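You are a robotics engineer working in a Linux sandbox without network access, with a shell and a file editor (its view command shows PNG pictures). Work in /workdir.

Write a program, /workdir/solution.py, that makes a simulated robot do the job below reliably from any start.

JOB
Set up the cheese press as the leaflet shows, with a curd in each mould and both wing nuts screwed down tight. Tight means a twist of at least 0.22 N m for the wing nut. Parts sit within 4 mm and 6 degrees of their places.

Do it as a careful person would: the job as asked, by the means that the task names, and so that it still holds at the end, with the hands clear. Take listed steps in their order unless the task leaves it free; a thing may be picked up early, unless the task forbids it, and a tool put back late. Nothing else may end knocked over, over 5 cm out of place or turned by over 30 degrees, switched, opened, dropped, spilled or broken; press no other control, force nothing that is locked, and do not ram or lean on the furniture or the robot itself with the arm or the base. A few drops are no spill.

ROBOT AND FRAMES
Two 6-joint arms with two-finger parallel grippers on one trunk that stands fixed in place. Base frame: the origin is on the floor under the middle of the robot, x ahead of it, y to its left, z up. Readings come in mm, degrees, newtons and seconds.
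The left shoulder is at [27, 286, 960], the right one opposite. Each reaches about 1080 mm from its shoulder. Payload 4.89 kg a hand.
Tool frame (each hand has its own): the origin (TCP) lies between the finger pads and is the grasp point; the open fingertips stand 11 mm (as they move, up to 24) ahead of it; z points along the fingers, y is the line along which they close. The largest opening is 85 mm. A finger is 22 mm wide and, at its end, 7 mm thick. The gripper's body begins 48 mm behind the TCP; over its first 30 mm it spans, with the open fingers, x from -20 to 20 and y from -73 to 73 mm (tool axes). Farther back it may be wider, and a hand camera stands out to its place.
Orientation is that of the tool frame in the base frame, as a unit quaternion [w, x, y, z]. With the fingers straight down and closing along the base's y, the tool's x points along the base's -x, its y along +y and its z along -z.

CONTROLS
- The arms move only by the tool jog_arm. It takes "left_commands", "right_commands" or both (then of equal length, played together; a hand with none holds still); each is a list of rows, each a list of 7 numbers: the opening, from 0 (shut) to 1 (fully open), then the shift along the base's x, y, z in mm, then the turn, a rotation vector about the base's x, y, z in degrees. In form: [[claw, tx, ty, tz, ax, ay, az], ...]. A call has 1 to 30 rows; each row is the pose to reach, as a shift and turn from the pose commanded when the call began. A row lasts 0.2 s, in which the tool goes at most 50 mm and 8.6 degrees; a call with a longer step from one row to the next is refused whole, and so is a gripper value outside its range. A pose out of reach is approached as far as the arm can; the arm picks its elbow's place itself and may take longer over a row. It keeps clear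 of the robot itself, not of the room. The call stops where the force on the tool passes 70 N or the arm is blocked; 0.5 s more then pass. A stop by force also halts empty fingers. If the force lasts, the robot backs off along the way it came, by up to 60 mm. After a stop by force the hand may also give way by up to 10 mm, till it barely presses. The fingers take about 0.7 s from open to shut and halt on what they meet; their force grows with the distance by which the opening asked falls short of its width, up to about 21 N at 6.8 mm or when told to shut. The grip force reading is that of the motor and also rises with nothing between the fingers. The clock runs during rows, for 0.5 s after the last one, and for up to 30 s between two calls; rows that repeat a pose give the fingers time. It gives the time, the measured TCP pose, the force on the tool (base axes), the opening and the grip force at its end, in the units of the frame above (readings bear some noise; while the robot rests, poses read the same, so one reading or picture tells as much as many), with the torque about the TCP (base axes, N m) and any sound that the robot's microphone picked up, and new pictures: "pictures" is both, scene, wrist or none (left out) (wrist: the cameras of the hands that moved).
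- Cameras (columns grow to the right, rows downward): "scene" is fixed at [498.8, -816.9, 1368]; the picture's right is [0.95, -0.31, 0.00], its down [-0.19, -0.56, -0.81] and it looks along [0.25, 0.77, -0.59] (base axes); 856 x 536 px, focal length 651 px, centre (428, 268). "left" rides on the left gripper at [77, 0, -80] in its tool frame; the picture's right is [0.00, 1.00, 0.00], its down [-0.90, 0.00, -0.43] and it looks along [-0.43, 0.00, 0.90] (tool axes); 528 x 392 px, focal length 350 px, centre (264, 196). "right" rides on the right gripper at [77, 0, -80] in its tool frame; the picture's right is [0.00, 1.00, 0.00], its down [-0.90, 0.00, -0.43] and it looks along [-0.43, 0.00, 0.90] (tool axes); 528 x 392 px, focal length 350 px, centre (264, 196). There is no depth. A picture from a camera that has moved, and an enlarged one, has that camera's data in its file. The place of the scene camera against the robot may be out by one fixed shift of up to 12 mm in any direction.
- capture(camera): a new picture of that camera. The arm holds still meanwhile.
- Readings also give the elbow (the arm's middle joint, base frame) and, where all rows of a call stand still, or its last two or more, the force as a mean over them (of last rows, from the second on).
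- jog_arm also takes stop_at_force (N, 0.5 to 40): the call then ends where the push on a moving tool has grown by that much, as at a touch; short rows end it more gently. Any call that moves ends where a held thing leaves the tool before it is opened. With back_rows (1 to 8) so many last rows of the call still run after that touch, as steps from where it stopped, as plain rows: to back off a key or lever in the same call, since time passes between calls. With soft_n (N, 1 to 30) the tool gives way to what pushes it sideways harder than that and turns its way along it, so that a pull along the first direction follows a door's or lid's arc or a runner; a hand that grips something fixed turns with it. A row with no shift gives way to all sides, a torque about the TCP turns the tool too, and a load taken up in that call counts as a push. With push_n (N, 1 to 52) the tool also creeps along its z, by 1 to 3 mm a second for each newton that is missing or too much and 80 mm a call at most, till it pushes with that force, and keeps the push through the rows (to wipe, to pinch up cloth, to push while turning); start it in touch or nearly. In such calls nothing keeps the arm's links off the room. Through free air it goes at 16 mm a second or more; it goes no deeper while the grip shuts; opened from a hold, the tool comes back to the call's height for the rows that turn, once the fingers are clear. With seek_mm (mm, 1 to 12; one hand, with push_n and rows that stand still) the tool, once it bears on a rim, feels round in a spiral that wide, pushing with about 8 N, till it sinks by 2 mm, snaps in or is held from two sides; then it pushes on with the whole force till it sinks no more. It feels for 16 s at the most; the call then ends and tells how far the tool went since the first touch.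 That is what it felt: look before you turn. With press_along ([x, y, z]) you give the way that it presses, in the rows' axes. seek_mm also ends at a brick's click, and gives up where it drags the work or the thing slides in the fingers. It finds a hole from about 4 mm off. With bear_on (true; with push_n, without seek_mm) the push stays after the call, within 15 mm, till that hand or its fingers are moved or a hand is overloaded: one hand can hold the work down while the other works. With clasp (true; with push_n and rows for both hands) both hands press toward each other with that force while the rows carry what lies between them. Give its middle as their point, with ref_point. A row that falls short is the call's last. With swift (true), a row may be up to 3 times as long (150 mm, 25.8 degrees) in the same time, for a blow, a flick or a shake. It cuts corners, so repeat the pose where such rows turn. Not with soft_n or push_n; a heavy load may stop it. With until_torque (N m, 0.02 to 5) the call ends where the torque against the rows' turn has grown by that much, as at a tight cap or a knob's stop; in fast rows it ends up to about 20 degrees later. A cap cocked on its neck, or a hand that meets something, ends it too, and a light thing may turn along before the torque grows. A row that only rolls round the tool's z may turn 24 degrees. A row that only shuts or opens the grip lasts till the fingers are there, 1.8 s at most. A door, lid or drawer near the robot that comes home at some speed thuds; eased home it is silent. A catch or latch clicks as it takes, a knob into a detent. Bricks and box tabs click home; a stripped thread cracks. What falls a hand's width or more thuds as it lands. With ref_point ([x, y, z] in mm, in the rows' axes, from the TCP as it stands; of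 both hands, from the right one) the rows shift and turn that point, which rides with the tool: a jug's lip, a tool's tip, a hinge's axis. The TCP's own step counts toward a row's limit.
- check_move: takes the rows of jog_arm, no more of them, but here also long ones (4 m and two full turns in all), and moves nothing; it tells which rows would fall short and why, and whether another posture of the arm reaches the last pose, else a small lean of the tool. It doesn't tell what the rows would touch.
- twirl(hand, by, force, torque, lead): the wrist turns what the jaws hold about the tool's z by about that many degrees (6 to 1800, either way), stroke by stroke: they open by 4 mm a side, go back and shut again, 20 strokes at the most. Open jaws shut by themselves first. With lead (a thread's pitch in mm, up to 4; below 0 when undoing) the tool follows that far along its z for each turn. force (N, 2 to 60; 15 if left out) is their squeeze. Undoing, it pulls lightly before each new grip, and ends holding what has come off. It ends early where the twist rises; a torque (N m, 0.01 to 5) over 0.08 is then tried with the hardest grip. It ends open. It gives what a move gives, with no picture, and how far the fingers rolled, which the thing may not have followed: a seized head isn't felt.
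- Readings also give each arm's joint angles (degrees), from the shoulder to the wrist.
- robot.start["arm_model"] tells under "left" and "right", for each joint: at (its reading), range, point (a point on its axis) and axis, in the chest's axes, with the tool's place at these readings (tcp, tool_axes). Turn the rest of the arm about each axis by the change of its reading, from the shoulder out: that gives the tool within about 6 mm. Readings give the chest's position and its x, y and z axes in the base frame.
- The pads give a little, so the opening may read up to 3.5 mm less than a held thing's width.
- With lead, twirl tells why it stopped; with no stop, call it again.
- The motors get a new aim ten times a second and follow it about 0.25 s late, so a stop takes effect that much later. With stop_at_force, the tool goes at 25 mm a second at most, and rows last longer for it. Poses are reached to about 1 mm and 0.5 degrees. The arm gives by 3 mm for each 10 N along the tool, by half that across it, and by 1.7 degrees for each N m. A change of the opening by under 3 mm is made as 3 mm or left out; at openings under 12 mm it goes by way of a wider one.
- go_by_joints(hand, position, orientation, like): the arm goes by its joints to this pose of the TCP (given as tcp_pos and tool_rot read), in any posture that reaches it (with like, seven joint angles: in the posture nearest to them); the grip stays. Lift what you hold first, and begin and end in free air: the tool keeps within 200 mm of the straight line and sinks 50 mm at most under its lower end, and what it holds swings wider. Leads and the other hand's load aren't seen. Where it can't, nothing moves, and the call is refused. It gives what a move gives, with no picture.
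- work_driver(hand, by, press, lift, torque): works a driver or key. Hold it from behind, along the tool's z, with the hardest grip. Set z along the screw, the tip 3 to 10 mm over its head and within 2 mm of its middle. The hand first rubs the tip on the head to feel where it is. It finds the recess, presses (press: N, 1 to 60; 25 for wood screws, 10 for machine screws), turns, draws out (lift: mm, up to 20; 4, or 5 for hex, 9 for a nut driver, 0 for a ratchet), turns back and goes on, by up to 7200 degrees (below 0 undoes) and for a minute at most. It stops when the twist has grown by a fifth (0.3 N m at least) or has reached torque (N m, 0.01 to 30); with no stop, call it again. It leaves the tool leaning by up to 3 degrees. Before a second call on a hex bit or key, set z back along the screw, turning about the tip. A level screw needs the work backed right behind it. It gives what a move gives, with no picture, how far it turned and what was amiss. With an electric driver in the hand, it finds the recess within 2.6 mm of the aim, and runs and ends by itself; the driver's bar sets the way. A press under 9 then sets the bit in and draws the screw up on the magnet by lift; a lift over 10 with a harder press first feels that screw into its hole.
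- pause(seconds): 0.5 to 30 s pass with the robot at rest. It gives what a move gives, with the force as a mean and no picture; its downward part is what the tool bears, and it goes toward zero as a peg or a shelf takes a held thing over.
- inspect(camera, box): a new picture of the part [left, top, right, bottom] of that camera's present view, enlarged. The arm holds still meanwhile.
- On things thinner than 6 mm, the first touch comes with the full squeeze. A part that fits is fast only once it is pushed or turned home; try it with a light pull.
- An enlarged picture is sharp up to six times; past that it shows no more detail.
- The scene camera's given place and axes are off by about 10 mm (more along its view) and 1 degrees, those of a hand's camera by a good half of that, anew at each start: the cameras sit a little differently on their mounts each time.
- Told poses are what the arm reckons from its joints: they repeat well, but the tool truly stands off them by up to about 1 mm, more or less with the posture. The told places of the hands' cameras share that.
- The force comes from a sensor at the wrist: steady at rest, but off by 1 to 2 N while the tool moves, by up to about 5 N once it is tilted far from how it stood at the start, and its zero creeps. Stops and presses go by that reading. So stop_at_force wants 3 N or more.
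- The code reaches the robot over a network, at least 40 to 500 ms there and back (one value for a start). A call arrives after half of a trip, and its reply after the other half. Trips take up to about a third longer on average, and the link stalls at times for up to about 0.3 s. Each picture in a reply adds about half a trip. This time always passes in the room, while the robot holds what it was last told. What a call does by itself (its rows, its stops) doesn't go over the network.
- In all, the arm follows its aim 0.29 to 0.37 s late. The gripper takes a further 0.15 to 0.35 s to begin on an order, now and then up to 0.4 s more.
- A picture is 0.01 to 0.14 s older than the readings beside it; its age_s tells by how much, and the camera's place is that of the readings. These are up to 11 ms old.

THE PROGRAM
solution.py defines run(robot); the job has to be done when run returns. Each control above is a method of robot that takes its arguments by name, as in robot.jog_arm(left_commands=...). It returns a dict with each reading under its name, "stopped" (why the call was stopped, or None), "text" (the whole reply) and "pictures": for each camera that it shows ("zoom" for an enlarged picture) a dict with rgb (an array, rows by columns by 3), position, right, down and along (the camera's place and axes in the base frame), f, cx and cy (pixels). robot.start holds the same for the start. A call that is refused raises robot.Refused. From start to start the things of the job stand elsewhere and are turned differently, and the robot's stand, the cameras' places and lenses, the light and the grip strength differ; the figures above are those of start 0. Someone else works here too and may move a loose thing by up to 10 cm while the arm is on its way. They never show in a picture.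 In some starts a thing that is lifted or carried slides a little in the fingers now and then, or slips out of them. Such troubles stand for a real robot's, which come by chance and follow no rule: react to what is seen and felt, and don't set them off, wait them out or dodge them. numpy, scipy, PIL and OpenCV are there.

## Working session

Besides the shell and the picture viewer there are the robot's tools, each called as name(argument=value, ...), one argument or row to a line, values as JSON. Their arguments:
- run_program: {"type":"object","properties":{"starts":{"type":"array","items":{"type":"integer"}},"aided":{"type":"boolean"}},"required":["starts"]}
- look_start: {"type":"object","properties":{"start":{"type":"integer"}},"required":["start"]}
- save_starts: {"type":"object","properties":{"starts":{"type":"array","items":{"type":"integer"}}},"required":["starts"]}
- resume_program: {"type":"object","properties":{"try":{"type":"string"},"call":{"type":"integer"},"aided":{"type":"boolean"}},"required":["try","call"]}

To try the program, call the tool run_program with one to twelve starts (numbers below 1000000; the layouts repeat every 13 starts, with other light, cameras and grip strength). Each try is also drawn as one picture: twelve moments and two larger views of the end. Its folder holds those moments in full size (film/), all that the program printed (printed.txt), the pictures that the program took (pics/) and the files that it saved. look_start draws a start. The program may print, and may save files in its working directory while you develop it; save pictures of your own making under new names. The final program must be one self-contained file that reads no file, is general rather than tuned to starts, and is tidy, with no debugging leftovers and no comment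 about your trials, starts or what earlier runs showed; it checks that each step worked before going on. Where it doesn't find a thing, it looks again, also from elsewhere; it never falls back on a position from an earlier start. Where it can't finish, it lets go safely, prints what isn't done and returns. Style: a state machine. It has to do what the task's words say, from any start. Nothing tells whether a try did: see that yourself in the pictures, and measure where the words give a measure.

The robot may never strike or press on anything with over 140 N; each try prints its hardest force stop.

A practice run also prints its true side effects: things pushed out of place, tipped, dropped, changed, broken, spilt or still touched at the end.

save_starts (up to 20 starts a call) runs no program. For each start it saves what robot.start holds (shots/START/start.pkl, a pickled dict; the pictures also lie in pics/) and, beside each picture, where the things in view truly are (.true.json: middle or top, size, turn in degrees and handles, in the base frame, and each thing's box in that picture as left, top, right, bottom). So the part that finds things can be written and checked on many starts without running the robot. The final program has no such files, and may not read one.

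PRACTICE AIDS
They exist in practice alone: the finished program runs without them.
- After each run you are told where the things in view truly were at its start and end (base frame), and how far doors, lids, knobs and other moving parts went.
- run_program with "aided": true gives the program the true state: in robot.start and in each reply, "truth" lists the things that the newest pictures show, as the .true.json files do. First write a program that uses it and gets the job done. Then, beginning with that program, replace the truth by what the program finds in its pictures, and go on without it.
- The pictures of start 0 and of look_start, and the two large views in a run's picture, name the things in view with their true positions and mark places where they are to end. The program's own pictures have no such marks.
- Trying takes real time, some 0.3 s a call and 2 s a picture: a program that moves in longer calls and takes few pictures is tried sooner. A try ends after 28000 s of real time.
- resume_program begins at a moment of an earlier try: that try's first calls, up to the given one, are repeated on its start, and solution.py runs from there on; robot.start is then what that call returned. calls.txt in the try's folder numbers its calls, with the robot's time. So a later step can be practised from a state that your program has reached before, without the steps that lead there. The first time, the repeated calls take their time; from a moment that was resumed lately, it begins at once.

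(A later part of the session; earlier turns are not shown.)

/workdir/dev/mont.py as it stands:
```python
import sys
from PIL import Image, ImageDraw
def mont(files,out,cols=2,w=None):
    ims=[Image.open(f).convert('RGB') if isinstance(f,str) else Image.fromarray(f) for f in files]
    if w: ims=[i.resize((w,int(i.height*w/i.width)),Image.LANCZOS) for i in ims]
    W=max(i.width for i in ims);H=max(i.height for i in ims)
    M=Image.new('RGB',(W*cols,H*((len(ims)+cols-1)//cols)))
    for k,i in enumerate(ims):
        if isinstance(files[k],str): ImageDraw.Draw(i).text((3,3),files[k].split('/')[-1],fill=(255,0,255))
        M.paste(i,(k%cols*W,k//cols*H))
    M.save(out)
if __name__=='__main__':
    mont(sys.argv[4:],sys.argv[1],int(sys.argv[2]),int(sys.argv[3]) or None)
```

```bash
cd /workdir/runs; awk -F'[[ ]' '$2>=120 && $2<=142' 037_start60/log.txt | grep -v pin# | cut -c1-170; echo; awk -F'[[ ]' '$2>=133 && $2<=200' 037_start68/log.txt | grep -v pin# | cut -c1-170
```

```text
[120 286s]    fit#35 mould 0.90/0.91 moved [-0.2 -0.   0.3] 0.2 tilt 0.2 z 32.3 
[120 286s] LOCATE curd [784.2 131.3 766.2]
[124 295s]    fit#36 curd 0.77/0.78 moved [ 0.2 -0.  -0.3] 0.5 tilt 0.5 z 0.4 
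[124 295s] TAKE curd [784.5 131.3 766.1]
[124 295s]    grasp left lean 0 cost 0.0 [784.5 131.3 798.4] 42.0 56.0 0 release lean 0 [ 727.7 -103.6  856.5]
[126 298s]    fit#38 curd 0.75/0.78 moved [ 0.4  0.1 -0.2] 0.0 tilt 0.0 z 0.3 
[126 298s]    fit#39 curd 0.75/0.76 moved [ 0.1 -0.   0. ] 0.0 tilt 0.0 z 0.5 
[127 303s]    feel left None [0.3 0.1 0.7]
[128 304s]    fingers 47 47.4 N 0.1 Tz 0.02 [0.1 0.1 0.8]
[129 306s]    fingers 40 40.7 N 37.5 Tz 0.01 [0.3 0.1 1.3]
[130 307s]    stop: stopped in row 1 (left hand): the held thing left the tool; the commanded pose is now the  [-0.1, 0.5, 0.1] w 41.1 
[130 307s] ** Trouble: the left hand did not arrive (stopped in row 1 (left hand): the held thing left the tool; the commanded pose is now the measured one)
[130 307s] RECOVER curd [784.5 131.3 766.1]
[131 309s] SET_ASIDE curd [784.5 131.3 766.1]
[133 316s]    held#40 curd 0.85 [-0.1  0.   0.1] [-0.1 -0.1 -0. ] | 0.86 [-0.4  0.   0.4] [-0.2 -0.  -0. ] 
[134 319s]    feel left 8.4 [0.  0.4 1.4]
[135 320s]    fingers 56 55.9 N 0.0 Tz 0.02 [-0.1  0.2  0.6]
[136 322s] CHECK_SET_DOWN curd [798.8 138.4 766. ]
[138 324s]    fit#41 curd 0.78/0.79 moved [-0.3  0.1 -0.1] 0.0 tilt 0.0 z -0.1 
[138 324s] REVIEW curd [798.4 138.5 765.5]

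[133 288s]    fit#42 mould 0.77/0.92 moved [-0.5 -0.5 -0.5] 0.2 tilt 0.2 z 31.5 
[133 288s] LOCATE curd [769.3 204.7 766.1]
[137 297s]    fit#43 curd 0.72/0.73 moved [ 0.   0.2 -1.1] 0.4 tilt 0.4 z -0.6 
[137 297s] TAKE curd [769.4 204.9 765. ]
[137 297s]    grasp left lean 0 cost 0.0 [769.4 204.9 797.3] 42.0 56.0 0 release lean 0 [822.8 -17.5 856.5]
[139 301s]    fit#45 curd 0.72/0.74 moved [ 0.4 -0.2 -0.3] 0.0 tilt 0.0 z -0.9 
[139 301s]    fit#46 curd 0.71/0.71 moved [ 0.1 -0.1 -0. ] 0.0 tilt 0.0 z -0.7 
[140 306s]    feel left None [-0.2 -0.1  0. ]
[141 307s]    fingers 47 47.3 N 0.0 Tz 0.01 [-0.1 -0.1  0.1]
[142 308s]    fingers 40 40.9 N 37.4 Tz 0.00 [-0.3 -0.3  1. ]
[143 310s]    stop: stopped in row 1 (left hand): the held thing left the tool; the commanded pose is now the  [-0.4, 0.3, 0.0] w 41.2 
[143 310s] ** Trouble: the left hand did not arrive (stopped in row 1 (left hand): the held thing left the tool; the commanded pose is now the measured one)
[143 310s] RECOVER curd [769.5 204.8 764.9]
[144 311s]    stop: stopped in row 3 (left hand): the held thing left the tool; the commanded pose is now the  [0.7, 0.2, -0.3] w 40.0 
[144 311s] ** Trouble: the left hand did not arrive (stopped in row 3 (left hand): the held thing left the tool; the commanded pose is now the measured one)
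[144 311s] RECOVER curd [769.5 204.8 764.9]
[145 312s]    fingers 56 56.0 N 0.1 Tz 0.01 [ 0.7  0.1 -0.2]
[146 314s] REVIEW curd [769.8 204.3 778.2]
[178 369s]    search base 1  8s [('0.66', [807.0, 11.0, 839.0], 0)]
[178 369s]    fit#47 base 0.76/0.77 moved [0.2 0.  0. ] 0.1 tilt 0.0 z 0.0 
[178 369s]    fit#48 base 0.76/0.77 moved [-0.1 -0.  -0.2] 0.1 tilt 0.0 z 0.0 
[178 369s]    search red bar 1  1s [('0.81', [944.0, -215.0, 757.0], 0)]
[178 369s]    search wooden bar 1  2s [('0.89', [864.0, -215.0, 758.0], 0)]
[178 369s]    search curd 2  3s [('0.75', [770.0, 204.0, 766.0], 0), ('0.72', [844.0, 219.0, 766.0], 0)]
[178 369s]    search wing nut 2  3s [('0.66', [721.0, -108.0, 751.0], 90), ('0.65', [728.0, -171.0, 751.0], 90)]
[178 369s]    search spring 2  1s [('0.73', [756.0, -273.0, 757.0], 0), ('0.67', [992.0, -145.0, 756.0], 0)]
[178 369s]    search follower 2  3s [('0.71', [809.0, 424.0, 756.0], 26), ('0.67', [1006.0, 408.0, 756.0], 30)]
[178 369s] LOCATE curd [769.6 204.3 766.1]
[182 399s]    fit#49 curd 0.72/0.72 moved [-0.1 -0.2 -1.1] 0.6 tilt 0.6 z -0.5 
[182 399s] TAKE curd [769.6 204.3 765.1]
[182 399s]    grasp left lean 0 cost 0.0 [769.6 204.3 797.5] 42.0 56.0 0 release lean 0 [823.1 -17.4 856.5]
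[184 406s]    fit#51 curd 0.00/0.05 moved [ 1.  -0.3 -0. ] 0.0 tilt 0.0 z -0.5 
[184 406s] ** The curd is not where it was.
[184 406s] LOOK_NEARBY curd [769.6 204.3 765.1]
[190 417s]    search curd 1 T 3s [('0.79', [783.0, 281.0, 765.0], 0)]
[190 417s] LOCATE curd [844.1 218.9 766.1]
[194 427s]    fit#52 curd 0.74/0.74 moved [-0.  -0.2 -1. ] 0.6 tilt 0.5 z -0.5 
[194 427s] TAKE curd [844.2 218.8 765. ]
[194 427s]    grasp left lean 0 cost 0.0 [844.2 218.8 797.4] 42.0 56.0 0 release lean 0 [823.1 -17.4 856.5]
[197 438s]    fit#54 curd 0.72/0.78 moved [ 0.4  0.4 -0.2] 0.0 tilt 0.0 z -0.8 
[197 438s]    fit#55 curd 0.70/0.71 moved [0.2 0.1 0.2] 0.0 tilt 0.0 z -0.4 
[198 442s]    feel left None [0.7 0.  0.5]
[199 443s]    fingers 47 46.7 N 0.1 Tz 0.02 [ 1.  -0.1  0.2]
[200 445s]    fingers 40 41.2 N 4.7 Tz 0.03 [ 0.7 -0.2  0.5]
```

```bash
cd /workdir/runs; awk -F'[[ ]' '$2>=205 && $2<=430' 037_start63/log.txt | grep -v -E 'pin#|feel left|search (base|red|wing|wooden)|fit#.* base' | cut -c1-150
```

```text
[208 463s]    fit#78 spring 0.76/0.76 moved [-0.8 -0.6  0.7] 0.9 tilt 0.9 z 1.5 
[208 463s] TAKE spring [ 767.9 -258.6  757.2]
[208 463s]    grasp right lean 0 cost 0.0 [ 767.9 -258.6  778.2] 19.4 33.4 0 release lean 0 [791.   22.5 908.5]
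[210 468s]    fit#80 spring 0.70/0.70 moved [ 0.9  0.  -0. ] 0.0 tilt 0.0 z 1.7 
[210 468s]    fit#81 spring 0.72/0.72 moved [0.1 0.1 0. ] 0.0 tilt 0.0 z 1.8 
[212 473s]    fingers 0 19.5 N 24.1 Tz 0.02 [-0.2 -0.6  0.3]
[213 475s] CARRY spring [ 767.9 -258.6  757.3]
[214 475s]    held#82 spring 0.69 [0.  0.  0.4] [ 0.  -1.4  0. ] | 0.72 [ 1.4 -0.2 -0.3] [ 0.   0.2 -0. ] 
[215 479s]    stop: stopped in row 13 (right hand): the held thing left the tool; the commanded pose is now th [-0.1, -0.2, -0.1] w 0.0 ['heard: thud'
[215 479s] ** Trouble: the right hand did not arrive (stopped in row 13 (right hand): the held thing left the tool; the commanded pose is now the meas
[215 479s] RECOVER spring [ 768.3 -258.9  781.6]
[216 480s]    fingers 33 34.0 N 0.2 Tz 0.01 [ 0.  -0.7  0. ]
[217 482s] REVIEW spring [ 773.3 -188.8  980.3]
[249 538s]    search spring 2  2s [('0.67', [714.0, -398.0, 756.0], 0), ('0.56', [759.0, -256.0, 750.0], 91)]
[249 538s] LOCATE spring [ 714.1 -397.8  755.5]
[253 562s]    fit#85 spring 0.78/0.78 moved [-0.4 -0.9  1.4] 0.3 tilt 0.3 z 1.4 
[253 562s] TAKE spring [ 713.7 -398.7  757. ]
[253 562s]    grasp right lean 0 cost 0.0 [ 713.7 -398.7  778. ] 19.4 33.4 0 release lean 0 [791.4  22.7 908.5]
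[255 567s]    fit#87 spring 0.77/0.77 moved [-0.1 -0.2 -0. ] 0.0 tilt 0.0 z 1.5 
[255 567s]    fit#88 spring 0.77/0.77 moved [-0.  -0.1 -0.1] 0.0 tilt 0.0 z 1.5 
[257 573s]    fingers 0 19.5 N 23.6 Tz 0.02 [-0.8 -0.6  0.4]
[258 575s] CARRY spring [ 713.7 -398.7  756.9]
[259 575s]    held#89 spring 0.74 [ 0.1 -0.1  0.5] [ 0.   0.9 -0. ] | 0.75 [ 1.2  0.2 -1.6] [ 0.2 -8.5  0. ] 
[261 584s] FIT_IN spring [ 713.6 -398.5  781.6]
[263 584s]    held#91 spring 0.78 [0.1 0.1 0.8] [ 0.1 -0.5  0. ] | 0.75 [ 4.1  0.2 -4.4] [ 0.2 -7.2  0. ] 
[263 584s]    post#92 0.87 74 [ 0.5 -0.3  0. ]
[266 593s]    fingers 33 34.0 N 0.0 Tz 0.02 [-0.3 -1.3  0.7]
[267 595s] CHECK_FITTED spring [791.1  22.6 887.5]
[268 595s]    fit#93 spring 0.75/0.75 moved [-0.2 -1.   0. ] 0.0 tilt 0.0 z 132.0 
[268 595s] LOCATE spring [ 758.8 -255.5  750.3]
[272 603s]    fit#94 spring 0.60/0.60 moved [-0.3  0.1  0.2] 0.5 tilt 90.5 z 9.5 
[272 603s] TAKE spring [ 758.5 -255.4  750.5]
[272 603s]    grasp right lean 15 cost 4.9 [ 752.8 -256.9  771.5] 19.4 26.4 1 release lean 66 [ 697.1 -276.   767.1]
[274 612s]    fit#96 spring 0.61/0.62 moved [ 0.6 -0.3  0.1] 0.7 tilt 89.8 z 9.4 
[274 612s]    fit#97 spring 0.56/0.56 moved [ 0.3 -0.   0.1] 0.5 tilt 90.3 z 9.5 
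[276 618s]    fingers 0 19.1 N 23.7 Tz 0.04 [1.  0.2 0. ]
[277 620s] CARRY spring [ 758.8 -255.4  750.5]
[278 620s]    held#98 spring 0.71 [ 0.  -0.1  0.1] [ 0.  -0.2 -0.1] | 0.64 [-2.8 -0.1  1. ] [0.  1.5 0.1] 
[278 620s] SET_ASIDE spring [ 759.2 -255.6  775.4]
[279 623s]    stop: stopped in row 13 (right hand): the held thing left the tool; the commanded pose is now th [0.0, -0.4, 0.0] w 0.0 
[279 623s] ** Trouble: the right hand did not arrive (stopped in row 13 (right hand): the held thing left the tool; the commanded pose is now the meas
[279 623s] RECOVER spring [ 759.2 -255.6  775.4]
[280 625s]    fingers 26 26.7 N 0.1 Tz 0.03 [-0.2 -0.7  0.3]
[281 626s] REVIEW spring [ 703.5 -257.2  802. ]
[313 682s]    search spring 1  1s [('0.54', [701.0, -234.0, 750.0], 88)]
[313 682s] LOCATE spring [ 701.  -234.4  750.2]
[317 707s]    fit#101 spring 0.28/0.57 moved [-0.2  0.3  0.9] 1.3 tilt 89.6 z 9.9 
[317 707s] ** The spring is not where it was.
[317 707s] LOOK_NEARBY spring [ 701.  -234.4  750.2]
[324 722s]    search spring 1 T 0s [('0.49', [700.0, -235.0, 755.0], 64)]
[324 722s] LOCATE spring [ 699.8 -234.9  755. ]
[328 729s]    fit#103 spring 0.33/0.39 moved [ 0.5  0.1 -1.4] 1.4 tilt 63.9 z 6.2 
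[328 729s] ** The spring is not where it was.
[328 729s] LOOK_NEARBY spring [ 699.8 -234.9  755. ]
[335 744s]    search spring 1 T 0s [('0.48', [703.0, -232.0, 749.0], 89)]
[335 744s] LOCATE spring [ 703.  -232.4  749. ]
[339 750s]    fit#105 spring 0.38/0.47 moved [ 0.  -0.8  0.2] 2.6 tilt 91.8 z 8.5 
[339 750s] ** The spring is not where it was.
[339 750s] LOOK_NEARBY spring [ 703.  -232.4  749. ]
[346 766s]    search spring 1 T 1s [('0.48', [700.0, -234.0, 754.0], 66)]
[346 766s] LOCATE spring [ 700.1 -234.4  753.9]
[350 772s]    fit#107 spring 0.34/0.37 moved [ 0.5 -0.2 -0.6] 1.5 tilt 65.1 z 6.1 
[350 772s] ** The spring is not where it was.
[350 772s] REVIEW spring [ 700.1 -234.4  753.9]
[382 827s]    search spring 1  1s [('0.52', [702.0, -234.0, 750.0], 88)]
[382 827s] LOCATE spring [ 701.8 -233.6  750.5]
[386 850s]    fit#111 spring 0.35/0.55 moved [-0.6 -0.2  0.4] 0.8 tilt 88.5 z 9.3 
[386 850s] ** The spring is not where it was.
[386 850s] LOOK_NEARBY spring [ 701.8 -233.6  750.5]
[393 864s]    search spring 1 T 0s [('0.50', [700.0, -235.0, 755.0], 65)]
[393 864s] LOCATE spring [ 700.1 -234.7  755. ]
[397 871s]    fit#113 spring 0.33/0.38 moved [ 0.5  0.  -1.4] 2.0 tilt 65.0 z 6.4 
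[397 871s] ** The spring is not where it was.
[397 871s] LOOK_NEARBY spring [ 700.1 -234.7  755. ]
[404 886s]    search spring 1 T 0s [('0.48', [703.0, -233.0, 749.0], 89)]
[404 886s] LOCATE spring [ 703.1 -232.6  749. ]
[408 893s]    fit#115 spring 0.54/0.54 moved [-3.5 -3.2  1.1] 9.2 tilt 97.5 z 10.9 
[408 893s] TAKE spring [ 699.6 -235.8  750.1]
[408 893s]    grasp right lean 27 cost 3.2 [ 690.6 -243.4  769.3] 19.4 33.4 1 release lean 62 [ 704.4 -271.9  767.1]
[410 899s]    fit#117 spring 0.62/0.62 moved [0.6 0.7 0.9] 3.4 tilt 96.6 z 11.5 
[410 899s]    fit#118 spring 0.54/0.54 moved [-0.2  0.1  1.3] 3.3 tilt 97.6 z 12.1 
[412 904s]    fingers 0 20.1 N 24.0 Tz -0.05 [-0.6  0.9  0.1]
[413 906s] CARRY spring [ 699.4 -235.8  751.4]
[414 906s]    held#119 spring 0.53 [-0.1 -0.1 -0.1] [-0.   1.  -0.1] | 0.75 [-2.4 -0.1  2. ] [-0.1  3.1 -0.1] 
[414 906s] SET_ASIDE spring [ 699.5 -235.9  776. ]
[416 912s]    held#120 spring 0.51 [-0.4 -0.1  0.2] [-0.   1.7 -0. ] SLID 0.78 [-1.6  0.2  1.1] [0.1 5.7 0.2] 
[418 916s]    fingers 33 33.3 N 0.0 Tz -0.80 [-6.  -1.6  2.6]
[419 918s] CHECK_SET_DOWN spring [ 691.7 -256.6  756.6]
[421 922s]    fit#121 spring 0.76/0.76 moved [ 0.7 -0.3  0. ] 0.0 tilt 0.0 z -1.5 
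[421 922s] LOCATE spring [ 692.9 -257.6  754. ]
[425 928s]    fit#122 spring 0.79/0.79 moved [-0.8  0.6  2. ] 0.5 tilt 0.5 z 0.5 
[425 928s] TAKE spring [ 692.1 -257.   756.1]
[425 928s]    grasp right lean 0 cost 0.0 [ 692.1 -257.   777.1] 19.4 33.4 0 release lean 0 [ 792.  -157.3  908.5]
[428 940s]    fit#124 spring 0.74/0.74 moved [-0.1  0.7  0. ] 0.0 tilt 0.0 z 0.6 
[428 940s]    fit#125 spring 0.77/0.77 moved [-0.  -0.  -0.1] 0.0 tilt 0.0 z 0.6 
[430 945s]    fingers 0 19.5 N 23.4 Tz 0.05 [-0.4 -1.   0.9]
```

```bash
cd /workdir/runs; for d in 029_* 032_* 034_* 037_*; do [ -f $d/log.txt ] || continue; awk -v d=$d '/TAKE/{c=($4=="curd")} /CARRY|RECOVER/{if(c&&s){print d, s, ($0~/RECOVER/?"RECOVER":"")}; c=0; s=""} c&&/fingers (3|40)/{s=s" ["$4" "$5" N"$7"]"}' $d/log.txt; done | awk '{printf "%s; ", $0} NR%3==0{print ""}' | sed 's/_start/:/g' | cut -c1-200
```

```text
029:32  [40 41.3 N2.6] ; 029:32  [40 41.3 N3.7] ; 029:32  [40 41.5 N2.6] ; 
029:34  [40 41.2 N1.9] [39 40.8 N6.0] ; 029:34  [40 41.2 N2.4] ; 029:36  [40 41.1 N3.8] ; 
029:36  [40 41.7 N2.9] ; 029:37  [40 41.2 N2.0] [39 41.2 N4.9] ; 029:37  [40 41.2 N2.3] [39 40.8 N4.4] ; 
029:38  [40 41.3 N4.6] ; 029:38  [40 41.3 N3.5] ; 029:38  [40 41.3 N4.3] ; 
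029:39  [40 41.2 N3.2] ; 029:39  [40 41.2 N3.5] ; 029:40  [40 41.6 N2.0] [39 41.6 N3.6] ; 
029:40  [40 41.3 N1.6] [39 41.3 N3.3] ; 029:40  [40 41.3 N1.5] [39 41.3 N3.3] ; 029:41  [40 41.2 N4.1] ; 
029:41  [40 41.2 N4.6] ; 029:42  [40 41.4 N3.1] ; 029:42  [40 41.4 N3.0] ; 
029:43  [40 41.4 N2.3] [39 41.1 N5.2] ; 029:43  [40 41.4 N3.5] ; 029:44  [40 41.6 N3.1] ; 
029:44  [40 41.2 N3.9] ; 029:44  [40 41.2 N3.9] ; 029:48  [40 41.2 N2.4] ; 
029:48  [40 41.2 N1.9] [39 41.2 N4.0] ; 029:48  [40 41.2 N2.6] ; 032:29  [40 41.2 N4.5] ; 
032:29  [40 41.2 N3.0] ; 032:41  [40 41.2 N3.2] ; 032:41  [40 41.2 N3.8] ; 
032:44  [40 40.9 N3.9] ; 032:44  [40 41.6 N3.4] ; 032:45  [40 41.6 N2.7] ; 
032:45  [40 41.3 N3.5] ; 032:45  [40 41.3 N3.5] ; 032:46  [40 41.2 N2.5] ; 
032:46  [40 41.2 N3.9] ; 032:46  [40 41.2 N4.4] ; 032:48  [40 41.5 N2.4] ; 
032:48  [40 41.2 N1.6] [39 41.2 N3.5] ; 032:48  [40 41.5 N2.7] ; 034:47  [40 41.6 N2.5] ; 
034:47  [40 41.2 N2.1] [39 41.2 N3.8] ; 034:49  [40 41.3 N2.3] [39 41.3 N5.3] ; 034:49  [40 41.3 N3.2] ; 
034:50  [40 41.2 N2.8] ; 034:50  [40 41.2 N2.3] [39 41.2 N4.3] ; 034:51  [40 41.1 N3.2] ; 
034:51  [40 41.1 N3.3] ; 034:51  [40 41.7 N3.9] ; 034:52  [40 41.5 N2.6] ; 
034:52  [40 41.2 N4.1] ; 034:53  [40 41.1 N2.5] ; 034:53  [40 41.1 N4.1] ; 
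034:53  [40 41.1 N3.2] ; 034:54  [40 41.3 N3.8] ; 034:54  [40 41.3 N3.0] ; 
034:55  [40 41.3 N2.4] ; 034:55  [40 41.7 N2.6] ; 034:56  [40 41.4 N2.8] ; 
034:56  [40 41.1 N2.9] ; 034:57  [40 41.3 N3.8] ; 034:57  [40 41.7 N3.3] ; 
037:60  [40 40.7 N37.5] RECOVER; 037:60  [40 41.1 N4.4] ; 037:60  [40 41.1 N4.1] ; 
037:61  [40 41.0 N4.3] ; 037:61  [40 41.0 N3.4] ; 037:61  [40 41.8 N4.5] ; 
037:62  [40 41.3 N4.4] ; 037:62  [40 41.3 N3.4] ; 037:63  [40 41.6 N2.7] ; 
037:63  [40 41.2 N2.1] [39 41.2 N4.2] ; 037:64  [40 41.5 N3.1] ; 037:64  [40 41.3 N2.3] [39 41.3 N4.6] ; 
037:64  [40 41.3 N2.9] ; 037:65  [40 41.2 N2.7] ; 037:65  [40 41.2 N3.1] ; 
037:66  [40 41.6 N3.3] ; 037:66  [40 41.6 N2.8] ; 037:66  [40 41.2 N3.0] ; 
037:67  [40 41.1 N2.7] ; 037:67  [40 41.1 N3.7] ; 037:68  [40 40.9 N37.4] RECOVER; 
037:68  [40 41.2 N4.7] ; 037:68  [40 41.2 N4.0] ; 037:69  [40 41.7 N3.0] ; 
037:69  [40 41.2 N3.1] ; 
```

```bash
cd /workdir/runs; python3 ../dev/mont.py /tmp/m.png 4 400 037_start63/ov/{100,101,103,105,107,111,115,118}.jpg
```

```text
(no output)
```

View /tmp/m.png

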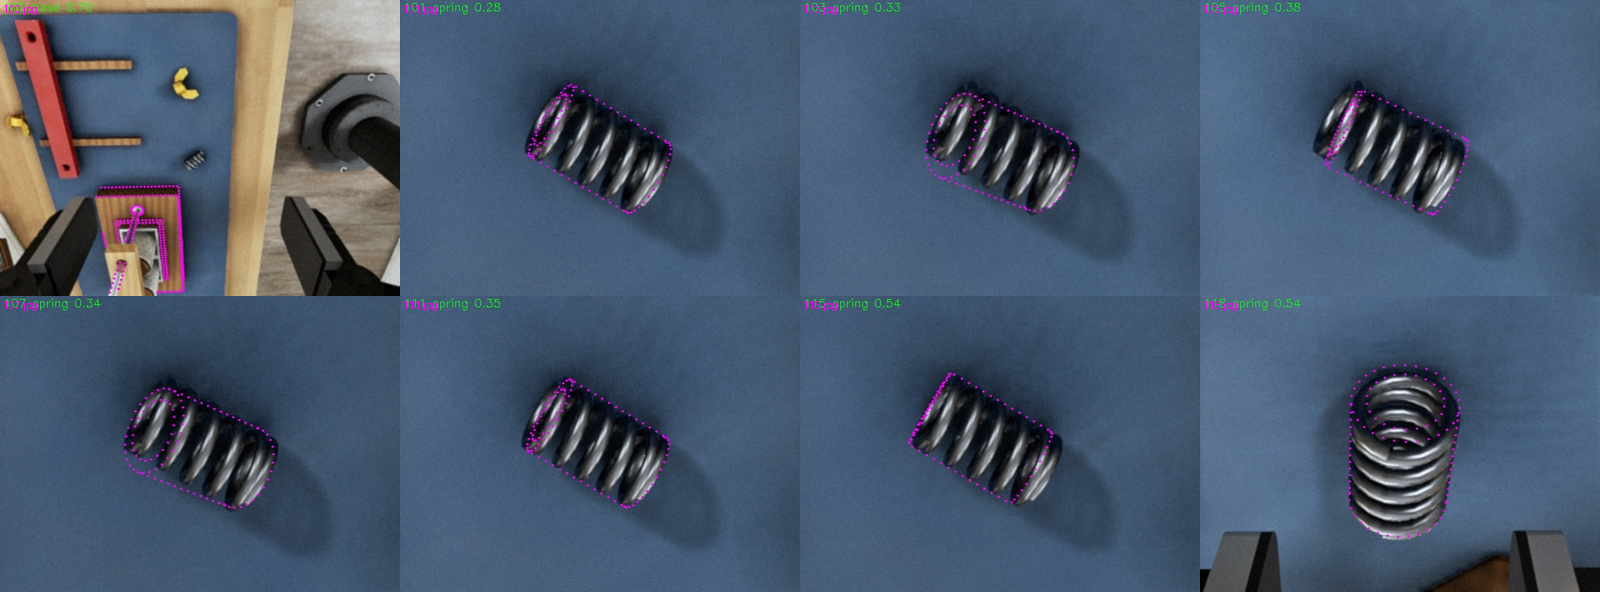

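```bash
cd /workdir/dev; cat e_scene.py
```

```text
# ---------------------------------------------------------------- finding things

LEAST_SCORE = 0.42
NO_SHIFT = np.zeros((1, 3))
CLOSE_REACHES = (3.0, 2.0, 1.3, 0.8, 0.6)
ON_TABLE = (20, 20, 0.01, 0.01, 0.01, 5)
JOGS = np.vstack([size * np.eye(6) for size in (2, -2, 1, -1)] + [np.random.default_rng(0).normal(size=(36, 6))])


def colour_vote(views, colour, points):
    """The share of the pictures that show the colour at each point, and how many show the point at all."""
    votes, seen = np.zeros((2, len(points)))
    for view in views:
        pixels = np.resize(view.project(points)[0], (len(points) // 500 + 1, 500, 2))
        free = sample(view.free(), pixels).ravel()[:len(points)]
        votes += free * sample(view.tint(colour), pixels).ravel()[:len(points)]
        seen += free
    return votes / np.maximum(seen, 1), seen


def rough_board(views, height):
    """The pose of the largest blue patch on a level at that height, its x along its length, or None."""
    xs, ys = np.arange(350.0, 1300, 4), np.arange(-750.0, 750, 4)
    blue = colour_vote(views, "blue", grid(xs, ys, [height]))[0].reshape(len(xs), len(ys)) > 0.5
    labels, count = ndimage.label(ndimage.binary_closing(ndimage.binary_opening(blue), iterations=12))
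    if not count:
        return None
    rows, columns = np.nonzero(labels == 1 + np.argmax(np.bincount(labels.ravel())[1:]))
    middle, size, angle = cv2.minAreaRect(np.float32(np.c_[xs[rows], ys[columns]]))
    if max(size) < BOARD_HALF[0]:
        return None
    return flat_pose(*middle, height - BOARD_THICKNESS, wrap(angle + 90 * (size[1] > size[0]) + 90, 180) - 90)


def best_match(shape, places, shifts, views, blur):
    """Of all shifts of all places, the pose at which the shape's edges match the pictures best."""
    scores = []
    for place in places:
        edges, seen = sum(view.edge_match(shape, place, shifts, blur) for view in views)
        scores.append(edges / (seen + 0.1))
    row, column = np.unravel_index(np.argmax(scores), np.shape(scores))
    return shifted(places[row], shifts[column])


def fit_in_hand(kind, view, held, width):
    """The fit of a thing between the fingers, and whether it has slid. The farther, the clearer that has to show,
    above all sideways, and in a spring, whose coils look alike."""
    tool = view.tool
    forward = unit(np.cross(tool[:3, 1], -Z))
    axes = np.array([forward, tool[:3, 1], np.cross(forward, tool[:3, 1])]).T
    expected, pinch = tool @ held, apply(tool, (0, 0, pad_tip(width) - 7))
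    shifts, loose = grid(np.arange(-9, 10, 1.5), [0], np.arange(-6, 19, 1.5)) @ axes.T, 5 if kind is NUT else 1.2
    guesses = [shifted(expected, -drop * Z) for drop in (3, 6, 9, 12)]
    guesses += [shifted(expected, way * forward) for way in (-3, 3)]
    for roll in (0, -3, 3, -6, 6) if kind is PAN else (0,):
        places = [turned_about(expected, axes @ (roll, pitch, 0), pinch) for pitch in np.arange(-24, 25, 8)]
        guesses.append(best_match(kind.shape, places, shifts, [view], 1.2))

    def merit(result):
        shift = apply(result.place, kind.middle) - apply(expected, kind.middle)
        way = np.linalg.norm(shift * (3, 3, 1)) + kind.turned(expected, result.place) / 2
        in_sight = min(1.0, result.count / (0.6 * still.count + 1))
        return result.support * in_sight - way * (0.02 if kind is SPRING else 0.002)

    fitted = lambda guess, slack: fit(kind.shape, guess, [view], slack, CLOSE_REACHES[1:], (), axes)
    still = fitted(expected, (0.4, 0.7, 1.5, loose, 2 * loose, loose))
    slid = max((fitted(guess, (2, 0.7, 4, loose, 6, loose)) for guess in guesses), key=merit)
    return (slid, True) if merit(slid) > still.support + 0.07 else (still, False)


def within(place, half, points):
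    """Whether points lie over the rectangle of these half sizes round a level pose."""
    x, y = points[..., 0] - place[0, 3], points[..., 1] - place[1, 3]
    return (np.abs(x * place[0, 0] + y * place[1, 0]) < half[0]) & (np.abs(x * place[0, 1] + y * place[1, 1]) < half[1])


class Scene:
    """The board, the leaflet and the loose things, as far as they are known. The board's y points away."""

    def __init__(self, board):
        self.board, self.things, self.front = Thing(BOARD, board), [], -np.inf

    @property
    def table(self):
        return self.board.place[2, 3]

    def all(self, kind):
        return [thing for thing in self.things if thing.kind is kind]

    def solids(self, leave_out=()):
        return [solid for thing in self.things if thing not in leave_out for solid in thing.solids()]

    def obstacles(self, leave_out=()):
        """All that a hand has to keep clear of."""
        table = block((-2000, 2000), (-2000, 2000), (-500, 0))
        slab = block(*np.outer(BOARD_HALF, (-1, 1)), (0, BOARD_THICKNESS))
        return [solid.moved(self.board.place) for solid in (table, slab)] + self.board.solids() + self.solids(leave_out)

    def ground(self, points, leave_out=None):
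        """The height of the table, the board or the base under each point."""
        heights = self.table + BOARD_THICKNESS * within(self.board.place, BOARD_HALF - 1, points)
        for base in self.all(BASE):
            if base is not leave_out:
                heights = np.where(within(base.place, BASE_HALF, points), base.place[2, 3] + BASE_TOP, heights)
        return heights

    def off_table(self, points):
        return apply(inverse(self.board.place), points)[..., 1] < self.front + 12

    def gap(self, kind, place, shifts=NO_SHIFT, leave_out=None):
        """How far a thing hovers over the ground, for each shift."""
        points = apply(place, kind.surface)
        points = points[points[:, 2] < points[:, 2].min() + BOARD_THICKNESS + 1]
        points = np.vstack([points[::1 + len(points) // 40], points[np.argmin(points[:, 2])]]) + shifts[:, None]
        return np.min(points[..., 2] - self.ground(points, leave_out), axis=1)

    def let_settle(self, thing, fall):
        """Tips a thing into the nearest of the ways in which it rests, and onto the ground if that is within fall."""
        place, outline = thing.place, apply(thing.place, thing.kind.hull)
        excess = min((tilt(place) - lean for lean, _ in [(0, 0), *thing.kind.lying]), key=abs)
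        place = turned_about(place, excess * unit(np.cross(place[:3, 2], Z)), outline[np.argmin(outline[:, 2])])
        gap = self.gap(thing.kind, place, leave_out=thing)[0]
        thing.place = shifted(place, -gap * Z) if gap < fall else place

    def set_top_outward(self, thing):
        """Of a lying thing whose ends look alike, the top is the end away from the board that it tipped off."""
        if thing.kind.reversible and tilt(thing.place) > 60:
            middle, upper = apply(inverse(self.board.place), [thing.middle, thing.middle + thing.place[:3, 2]])[:, :2]
            if np.max(np.abs(upper) - BOARD_HALF) < np.max(np.abs(middle) - BOARD_HALF):
                thing.place = turned_about(thing.place, 180 * thing.place[:3, 0], thing.middle)

    def tiles(self, kind, views, size, margin):
        """The middles of those squares, up to margin beyond the board, where the pictures show the thing's colour."""
        xs, ys = (np.arange(-half, half, size) for half in BOARD_HALF + margin)
        inner = (np.arange(8) + 0.5) * size / 8
        points = apply(self.board.place, (grid(xs, ys, [0])[:, None] + grid(inner, inner, [0])).reshape(-1, 3))
        points[:, 2] = self.ground(points) + min(kind.middle[2], BASE_TOP)
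        votes, seen = colour_vote(views, kind.colour, points)
        tinted = (votes > 0.45) & (seen > 1.5) & ~self.off_table(points)
        for thing in self.things:
            tinted &= ~thing.covers(points)
        return points.reshape(-1, 64, 3).mean(1)[tinted.reshape(-1, 64).any(1)]

    def guesses(self, kind, views, middle, size, thorough):
        """Scores and poses of the likeliest ways in which the thing may rest in one square."""
        pixels = [view.project(middle)[0] for view in views]
        order = np.argsort([np.linalg.norm((p - v.centre) / v.size) for p, v in zip(pixels, views)])
        views = [views[k] for k in order if sample(views[k].free(), [[pixels[k]]]) > 0.5][:4]
        inner = ((np.arange(12) + 0.5) / 12 - 0.5) * size
        level = grid(inner, inner, [0]) @ self.board.place[:3, :3].T
        on_board = apply(inverse(self.board.place), middle)[:2]
        at_edge = np.abs(np.abs(on_board) - BOARD_HALF) < kind.radius + size / 2
        outward, out = (np.sign(on_board)[:, None] * self.board.place[:3, :2].T)[at_edge], []
        for rotation in kind.rests(outward, thorough) if views else ():
            place = pose(rotation, middle - rotation @ kind.middle)
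            shifts = level - np.outer(self.gap(kind, place, level) - RAIL_HEIGHT * kind.bar, Z)
            place, shifts = shifted(place, shifts.mean(0)), shifts - shifts.mean(0)
            tint, seen = sum(view.colour_match(kind.shape, kind.colour, place, shifts) for view in views)
            tint /= seen + 2
            likely = tint > 0.4
            if likely.any():
                edges, seen = sum(view.edge_match(kind.shape, place, shifts[likely], kind.blur) for view in views)
                scores = tint[likely] * edges / np.maximum(seen + 0.3, 1.5)
                out.append((scores.max(), shifted(place, shifts[likely][np.argmax(scores)])))
        return sorted(out, key=lambda guess: -guess[0])[:4]

    def refine(self, kind, guess, views, reaches, slack, leave_out=(), axes=np.eye(3)):
        """The thing fitted from a guess, scored by how much of its outline and its colour the pictures show."""
        middle = apply(guess, kind.middle)
        views = [view for view in views if view.inside(view.project(middle)[0], -view.size[0] / 5)]
        blockers = self.solids(leave_out)
        result = fit(kind.shape, guess, views, slack, reaches, blockers, axes)
        tint, seen = sum((view.colour_match(kind.shape, kind.colour, result.place, NO_SHIFT, blockers)[:, 0]
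                          for view in views), np.zeros(2))
        sight = min(1.0, result.count / (0.3 * len(kind.shape.points)))
        support = result.support * min(1.0, result.count / 25)
        score = result.support * sight * np.sqrt(min(tint / (seen + 1) / kind.density, 1))
        return Thing(kind, result.place, score, support)

    def refit(self, thing, views, slack=None, spread=12.0):
        """A known thing fitted anew, from where it was and from the best match up to spread away."""
        kind, start, steps = thing.kind, thing.place, np.linspace(-spread, spread, 17)
        if slack is None and kind is BASE:
            start = flat_pose(*start[:2, 3], self.table + BOARD_THICKNESS, heading(start[:3, 0]))
            slack = (5, 5, 0.05, 0.02, 0.02, 4)
        elif slack is None:
            slack = (6, 6, 0.7, 0.1, 0.1, 8) if tilt(start) < 1 else (6, 6, 2, 5, 5, 8)
        if kind is NUT:
            turns = np.arange(-90, 90, 9)
        else:
            turns = [0] if kind.round else np.arange(-4, 5) * kind.yaw_step * spread / 50
        places = [start @ pose(turn(angle * Z)) for angle in turns]
        guess = best_match(kind.shape, places, grid(steps, steps, [0]), views, min(kind.blur, spread / 4 + 0.5))
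        old, new = (self.refine(kind, place, views, CLOSE_REACHES, slack, [thing]) for place in (start, guess))
        return new if new.score > 1.04 * old.score else old

    def pin_down(self, thing, views):
        """A known thing fitted freely to pictures from several sides. Its edges may be mistaken for each other, so
        the fit is begun anew from poses all round it, but not that of a spring, which would jump from coil to coil.
        The thing is taken to stand level where that fits as well."""
        kind, slack = thing.kind, (6, 6, 3, 6, 6, 8)
        if kind is BASE:
            return self.refit(thing, views)
        best = self.refit(thing, views, slack)
        for jog in JOGS * np.repeat([2.2, np.degrees(4 / kind.radius)], 3) if kind is not SPRING else ():
            guess = best.place @ nudge(np.eye(4), jog, kind.middle)
            other = self.refine(kind, guess, views, CLOSE_REACHES, slack, [thing])
            best = other if other.score > 1.02 * best.score else best
        if tilt(best.place) < 10:
            guess = levelled(best.place, best.middle)
            level = self.refine(kind, guess, views, CLOSE_REACHES, (6, 6, 3, 0.1, 0.1, 8), [thing])
            best = level if level.score > 0.95 * best.score else best
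        return best

    def measure(self, thing, views, slack=None, spread=12.0):
        """Corrects the place of a known thing. Returns whether the pictures show it."""
        seen = self.refit(thing, views, slack, spread)
        if seen.score > LEAST_SCORE:
            thing.place = seen.place
        return seen.score > LEAST_SCORE

    def is_free(self, thing):
        """Whether the thing is clear of all others that are known."""
        inside = apply(thing.place, thing.kind.middle + 0.7 * (thing.kind.hull - thing.kind.middle))
        return all(np.mean(other.encloses(inside)) < 0.15 for other in self.things if other is not thing)

    def search(self, kind, views, wanted, margin, thorough=False):
        """Adds up to so many things of a kind that the pictures show and that are not yet known."""
        size = 20 * kind.blur
        tiles = self.tiles(kind, views, size, margin)
        guesses = sorted((guess for tile in tiles for guess in self.guesses(kind, views, tile, size, thorough)),
                         key=lambda guess: -guess[0])
        tried, fits = [], []
        for score, place in guesses:
            guess = Thing(kind, place)
            if sum(np.linalg.norm(guess.middle - other) < 15 for other in tried) < 4 and self.is_free(guess):
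                tried.append(guess.middle)
                level = tilt(place) < 1
                fits.append(self.refine(kind, place, views, kind.blur * np.array([1.6, 1.2, 0.8, 0.6, 0.4]),
                                        (10, 10, 6, 0.1, 0.1, 15) if level else (10, 10, 4, 6, 6, 15)))
                fits[-1].score *= (1.0 if level else 0.95) * (0.65 if self.off_table(fits[-1].middle) else 1.0)
                if len(fits) >= 4 + 4 * wanted:
                    break
        found = []
        for thing in sorted(fits, key=lambda t: -t.score):
            if len(found) < wanted and thing.score > LEAST_SCORE and self.is_free(thing):
                self.set_top_outward(thing)
                found.append(thing)
                self.things.append(thing)
        return found

    def settle(self, views):
        """Finds the base, and with it the cameras' mounts, the board, the table's top and edge, and the leaflet."""
        found = self.search(BASE, views, 1, 0)
        if not found:
            return False
        adjust(views, found, (5, 4, 3, 2, 1.5, 1))
        place = shifted(self.board.place, (found[0].place[2, 3] - BOARD_THICKNESS - self.table) * Z)
        self.board.place = fit(BOARD.shape, place, views, ON_TABLE, (12, 8, 5, 3, 2), self.solids()).place
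        xs, ys = np.arange(-300, 300, 10), -BOARD_HALF[1] - np.arange(10, 300, 5)
        wood = colour_vote(views, "wood", apply(self.board.place, grid(xs, ys, [0])))[0].reshape(len(xs), -1).mean(0)
        self.front = ys[np.argmax(np.cumsum(wood - 0.6))]
        behind = self.board.place @ pose(position=(0, BOARD_HALF[1] + 140, 0))
        shifts = grid(np.arange(-250, 251, 8), np.arange(-60, 150, 6), [0]) @ behind[:3, :3].T
        edges, seen = sum(view.edge_match(LEAFLET.shape, behind, shifts, LEAFLET.blur) for view in views)
        tint, skin = sum(view.colour_match(LEAFLET.shape, LEAFLET.colour, behind, shifts) for view in views)
        guess = shifted(behind, shifts[np.argmax(edges / (seen + 0.3) * tint / (skin + 2))])
        self.things.append(self.refine(LEAFLET, guess, views, (10, 8, 6, 4, 2), ON_TABLE))
        return True
```

```bash
cd /workdir/dev; sed -n 1,215p d_view.py
```

```text
# ---------------------------------------------------------------- pictures and edge fitting

MOUNT = pose(turn(-25.44 * Y) @ turn(90 * Z), (77, 0, -80))

# Bounds on ln(red / green), ln(green / blue) and brightness, after the colour cast is taken out.
COLOURS = {
    "blue": ((-0.5, -0.12), (-0.5, -0.08), (25, 220)),
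    "wood": ((0.06, 0.48), (0.17, 0.68), (45, 300)),
    "pale wood": ((-0.08, 0.23), (0.14, 0.5), (90, 300)),
    "white": ((-0.08, 0.07), (-0.08, 0.15), (90, 300)),
    "cream": ((-0.05, 0.12), (0.05, 0.5), (80, 300)),
    "red": ((0.55, 3.0), (-0.3, 0.4), (25, 220)),
    "brass": ((-0.05, 0.6), (0.55, 4.0), (25, 300)),
    "steel": ((-0.12, 0.14), (-0.13, 0.14), (0, 170)),
}


def told_pose(picture):
    axes = np.array([picture["right"], picture["down"], picture["along"]], float).T
    return pose(Rotation.from_matrix(axes).as_matrix(), picture["position"])


class Camera:
    """A hand camera: where it is told to sit on the tool, the corrections to that pose and to its focal length (per
    cent), and the gains that undo its colour cast."""

    def __init__(self):
        self.mount, self.told_mounts = MOUNT, []
        self.fix, self.stretch, self.gain = np.eye(4), 0.0, np.ones(3)

    def note_mount(self, tool, picture):
        """Averages the told place on the tool over the pictures taken so far."""
        self.told_mounts.append(inverse(tool) @ told_pose(picture))
        mean = np.mean(self.told_mounts, axis=0)
        self.mount = pose(Rotation.from_matrix(mean[:3, :3]).as_matrix(), mean[:3, 3])

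    def balance(self, views):
        """Sets the gains so that the blue board and the wooden table get their usual hues."""
        pixels = np.vstack([view.rgb[::4, ::4].reshape(-1, 3) for view in views]).astype(float)
        red, blue = pixels[:, 0], pixels[:, 2]
        board, table = pixels[(blue > 1.25 * red) & (blue > 50)], pixels[(red > 1.5 * blue) & (red > 150)]
        if min(len(board), len(table)) > 100:
            gain = np.sqrt((64, 88, 120) / np.median(board, 0) * (205, 160, 100) / np.median(table, 0))
            self.gain = gain / gain.mean()


def as_mask(shares):
    return np.uint8(255 * shares + 0.5)


def sample(image, pixels):
    """The values of a picture at the pixels; those of a mask run from 0 to 1."""
    values = cv2.remap(image, np.ascontiguousarray(pixels, np.float32), None, cv2.INTER_LINEAR)
    return values / np.float32(255) if image.dtype == np.uint8 else values


class View:
    """One picture, with the tool pose and opening at which a hand camera took it."""

    def __init__(self, picture, camera, opening=None):
        self.rgb, self.camera = picture["rgb"], camera
        self.told_f, self.centre = picture["f"], np.array([picture["cx"], picture["cy"]]) - 0.5
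        self.told = told_pose(picture)
        self.tool = self.told @ inverse(camera.mount)
        self.size = np.array(self.rgb.shape[1::-1])
        self.gripper = [] if opening is None else [solid.moved(self.tool) for solid in finger_solids(opening)]
        self.cache = {}

    @property
    def place(self):
        return self.told @ self.camera.fix

    @property
    def f(self):
        return self.told_f * (1 + self.camera.stretch / 100)

    @property
    def eye(self):
        return self.place[:3, 3]

    def project(self, points):
        """Pixels and depths of points in the base frame."""
        place = self.place
        local = (points - place[:3, 3]) @ place[:3, :3]
        depth = np.maximum(local[..., 2], 1.0)
        return self.centre + self.f * local[..., :2] / depth[..., None], depth

    def sweep(self, points, shifts):
        """Pixels of every point under every shift."""
        place = self.place
        points, shifts = np.float32((points - place[:3, 3]) @ place[:3, :3]), np.float32(shifts @ place[:3, :3])
        x, y, depth = (points[:, k] + shifts[:, k, None] for k in range(3))
        scale = np.float32(self.f) / np.maximum(depth, 1)
        return cv2.merge([x * scale + np.float32(self.centre[0]), y * scale + np.float32(self.centre[1])])

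    def inside(self, pixels, border=2):
        return np.all((pixels >= border) & (pixels <= self.size - 1 - border), axis=-1)

    def blurred(self, sigma):
        """The picture smoothed, in hundredths of a grey level."""
        sigma = 0.7 * 1.6 ** max(0, round(np.log(sigma / 0.7) / np.log(1.6)))
        if sigma not in self.cache:
            self.cache[sigma] = np.int16(cv2.GaussianBlur(self.rgb * np.float32(100), (0, 0), sigma))
        return self.cache[sigma]

    def free(self):
        """A mask of where the gripper is not in the way."""
        if "free" not in self.cache:
            spots = np.stack(np.meshgrid(*(np.arange(1.5, n, 4) for n in self.size)), -1)
            rays = np.dstack([(spots - self.centre) / self.f, np.ones(spots.shape[:2])]).reshape(-1, 3)
            covered = hidden(apply(self.place, 200 * rays), self.eye, self.gripper, 2.0).reshape(spots.shape[:2])
            self.cache["free"] = cv2.resize(as_mask(~covered), tuple(self.size))
        return self.cache["free"]

    def tint(self, colour):
        """A mask of how well each pixel has that colour."""
        if colour not in self.cache:
            red, green, blue = np.moveaxis(self.blurred(0.7) * np.float32(self.camera.gain / 100) + 8, 2, 0)
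            values = np.log(red / green), np.log(green / blue), (red + green + blue) / 3
            bounds = zip(values, COLOURS[colour], (0.05, 0.06, 30))
            shares = [np.clip(0.5 + np.minimum(v - low, high - v) / soft, 0, 1) for v, (low, high), soft in bounds]
            self.cache[colour] = as_mask(np.prod(shares, axis=0))
        return self.cache[colour]

    def grain(self, blur):
        """A smaller picture of which way the edges run within blur pixels (as a doubled angle), and its scale."""
        level = max(0, round(np.log(blur / 1.6) / np.log(1.5)))
        if ("grain", level) not in self.cache:
            scale = 1.5 ** -int(level)
            small = cv2.resize(self.blurred(0.7) / np.float32(100), None, fx=scale, fy=scale, interpolation=cv2.INTER_AREA)
            across, down = (cv2.Sobel(np.log(small + 30), -1, k, 1 - k, scale=1 / 8) for k in (1, 0))
            xx, yy, xy = ((a * b).sum(2) for a, b in ((across, across), (down, down), (across, down)))
            field = np.dstack([xx - yy, 2 * xy]) / (xx + yy + 0.07 ** 2)[..., None]
            self.cache["grain", level] = 1.3 * cv2.GaussianBlur(field, (0, 0), 1.3), scale
        return self.cache["grain", level]

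    def edge_match(self, shape, place, shifts, blur, fingers=True):
        """For each shift of a shape: how many of its edge points lie on edges, and how many are in sight."""
        points, tangents = shape.outline(apply(inverse(place), self.eye))
        every = 1 + len(points) // 60
        points, tangents = apply(place, points[::every]), tangents[::every] @ place[:3, :3].T
        pixels, depth = self.project(points)
        x, y = unit(self.project(points + tangents)[0] - pixels).T
        field, scale = self.grain(blur * self.f / depth.mean())
        pixels = self.sweep(points, shifts)
        seen = sample(self.free(), pixels) if fingers else self.inside(pixels)
        field = sample(field, (pixels + 0.5) * scale - 0.5)
        aligned = (field[..., 0] * seen) @ (y * y - x * x) - (field[..., 1] * seen) @ (2 * x * y)
        return np.array([aligned, seen.sum(1)]) / len(x)

    def colour_match(self, shape, colour, place, shifts, blockers=()):
        """For each shift of a shape: how much of its skin has the colour, and how much is in sight."""
        eye = apply(inverse(place), self.eye)
        points = apply(place, shape.skin[np.sum(shape.skin_facing * unit(eye - shape.skin), 1) > 0.25])
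        points = points[~hidden(points, self.eye, blockers, 1.0)]
        if not len(points):
            return np.zeros((2, len(shifts)))
        pixels = self.sweep(points, shifts)
        seen = sample(self.free(), pixels)
        return np.array([np.sum(sample(self.tint(colour), pixels) * seen, 1), np.sum(seen, 1)])

    def outline(self, shape, place, blockers=(), fingers=True):
        """The edge points of a shape that this picture can show: points, pixels, normals and depths."""
        points, tangents = shape.outline(apply(inverse(place), self.eye))
        points, tangents = apply(place, points), tangents @ place[:3, :3].T
        pixels, depth = self.project(points)
        along = self.project(points + 0.5 * tangents)[0] - pixels
        keep = self.inside(pixels, 3) & (np.linalg.norm(along, axis=1) * depth / self.f > 0.1)
        keep[keep] = ~hidden(points[keep], self.eye, blockers, 1.0)
        if fingers:
            keep[keep] = ~hidden(points[keep], self.eye, self.gripper, 1.0)
        return points[keep], pixels[keep], unit(along[keep, ::-1] * (1, -1)), depth[keep]

    def nearest_edges(self, pixels, normals, reach):
        """Offset (pixels) and strength (0 to 1) of the best edge within reach along each normal."""
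        step = reach / 6
        offsets = np.arange(-8, 9) * step
        spots = pixels[:, None] + offsets[:, None] * normals[:, None]
        image, aside = self.blurred(0.9 * step), max(1.2, step) * normals[:, None, ::-1] * (1, -1)
        profile = sum(cv2.remap(image, (spots + k * aside).astype(np.float32), None, cv2.INTER_CUBIC,
                                borderMode=cv2.BORDER_REPLICATE) / np.float32(300) for k in (-1, 0, 1))
        slope = np.linalg.norm(profile[:, 2:] - profile[:, :-2], axis=2) * max(1.0, 0.8 / step)
        left, middle, right = slope[:, :-2], slope[:, 1:-1], slope[:, 2:]
        strength = np.where((middle >= left) & (middle > right), middle ** 2 / (middle ** 2 + 14.0 ** 2), 0)
        best = np.argmax(strength * middle ** 0.25 * np.exp(-(offsets[2:-2] / reach) ** 2), axis=1)
        pick = np.arange(len(pixels)), best
        bend = np.minimum(left[pick] - 2 * middle[pick] + right[pick], -1e-6)
        return offsets[2:-2][best] + step * np.clip(0.5 * (left[pick] - right[pick]) / bend, -1, 1), strength[pick]

    def measure(self, shape, place, reach, blockers=(), fingers=True):
        """How far (mm) each edge lies from where it is expected, and how that depends on a shift of its point."""
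        points, pixels, normals, depth = self.outline(shape, place, blockers, fingers)
        if len(points) < 4:
            return None
        pixel = np.median(depth) / self.f
        offset, strength = self.nearest_edges(pixels, normals, max(reach / pixel, 1.8))
        slant = -np.sum(normals * (pixels - self.centre), axis=1) / self.f
        gradient = np.c_[normals, slant] @ self.place[:3, :3].T
        return points, gradient, offset * depth / self.f, strength, max(reach, 1.8 * pixel), pixel


def nudge(place, step, about):
    return shifted(turned_about(place, step[3:], about), step[:3])


def motion_rows(points, gradient, about):
    """Change of each edge's offset with a shift and with a turn about a point."""
    return np.c_[gradient, np.radians(np.cross(points - about, gradient))]


def robust_step(rows, offsets, weights, reach, stiffness, pull):
    """Least squares with outliers left out and a prior: stiffness (matrix) times the step wants to be pull."""
    step = np.zeros(rows.shape[1])
```

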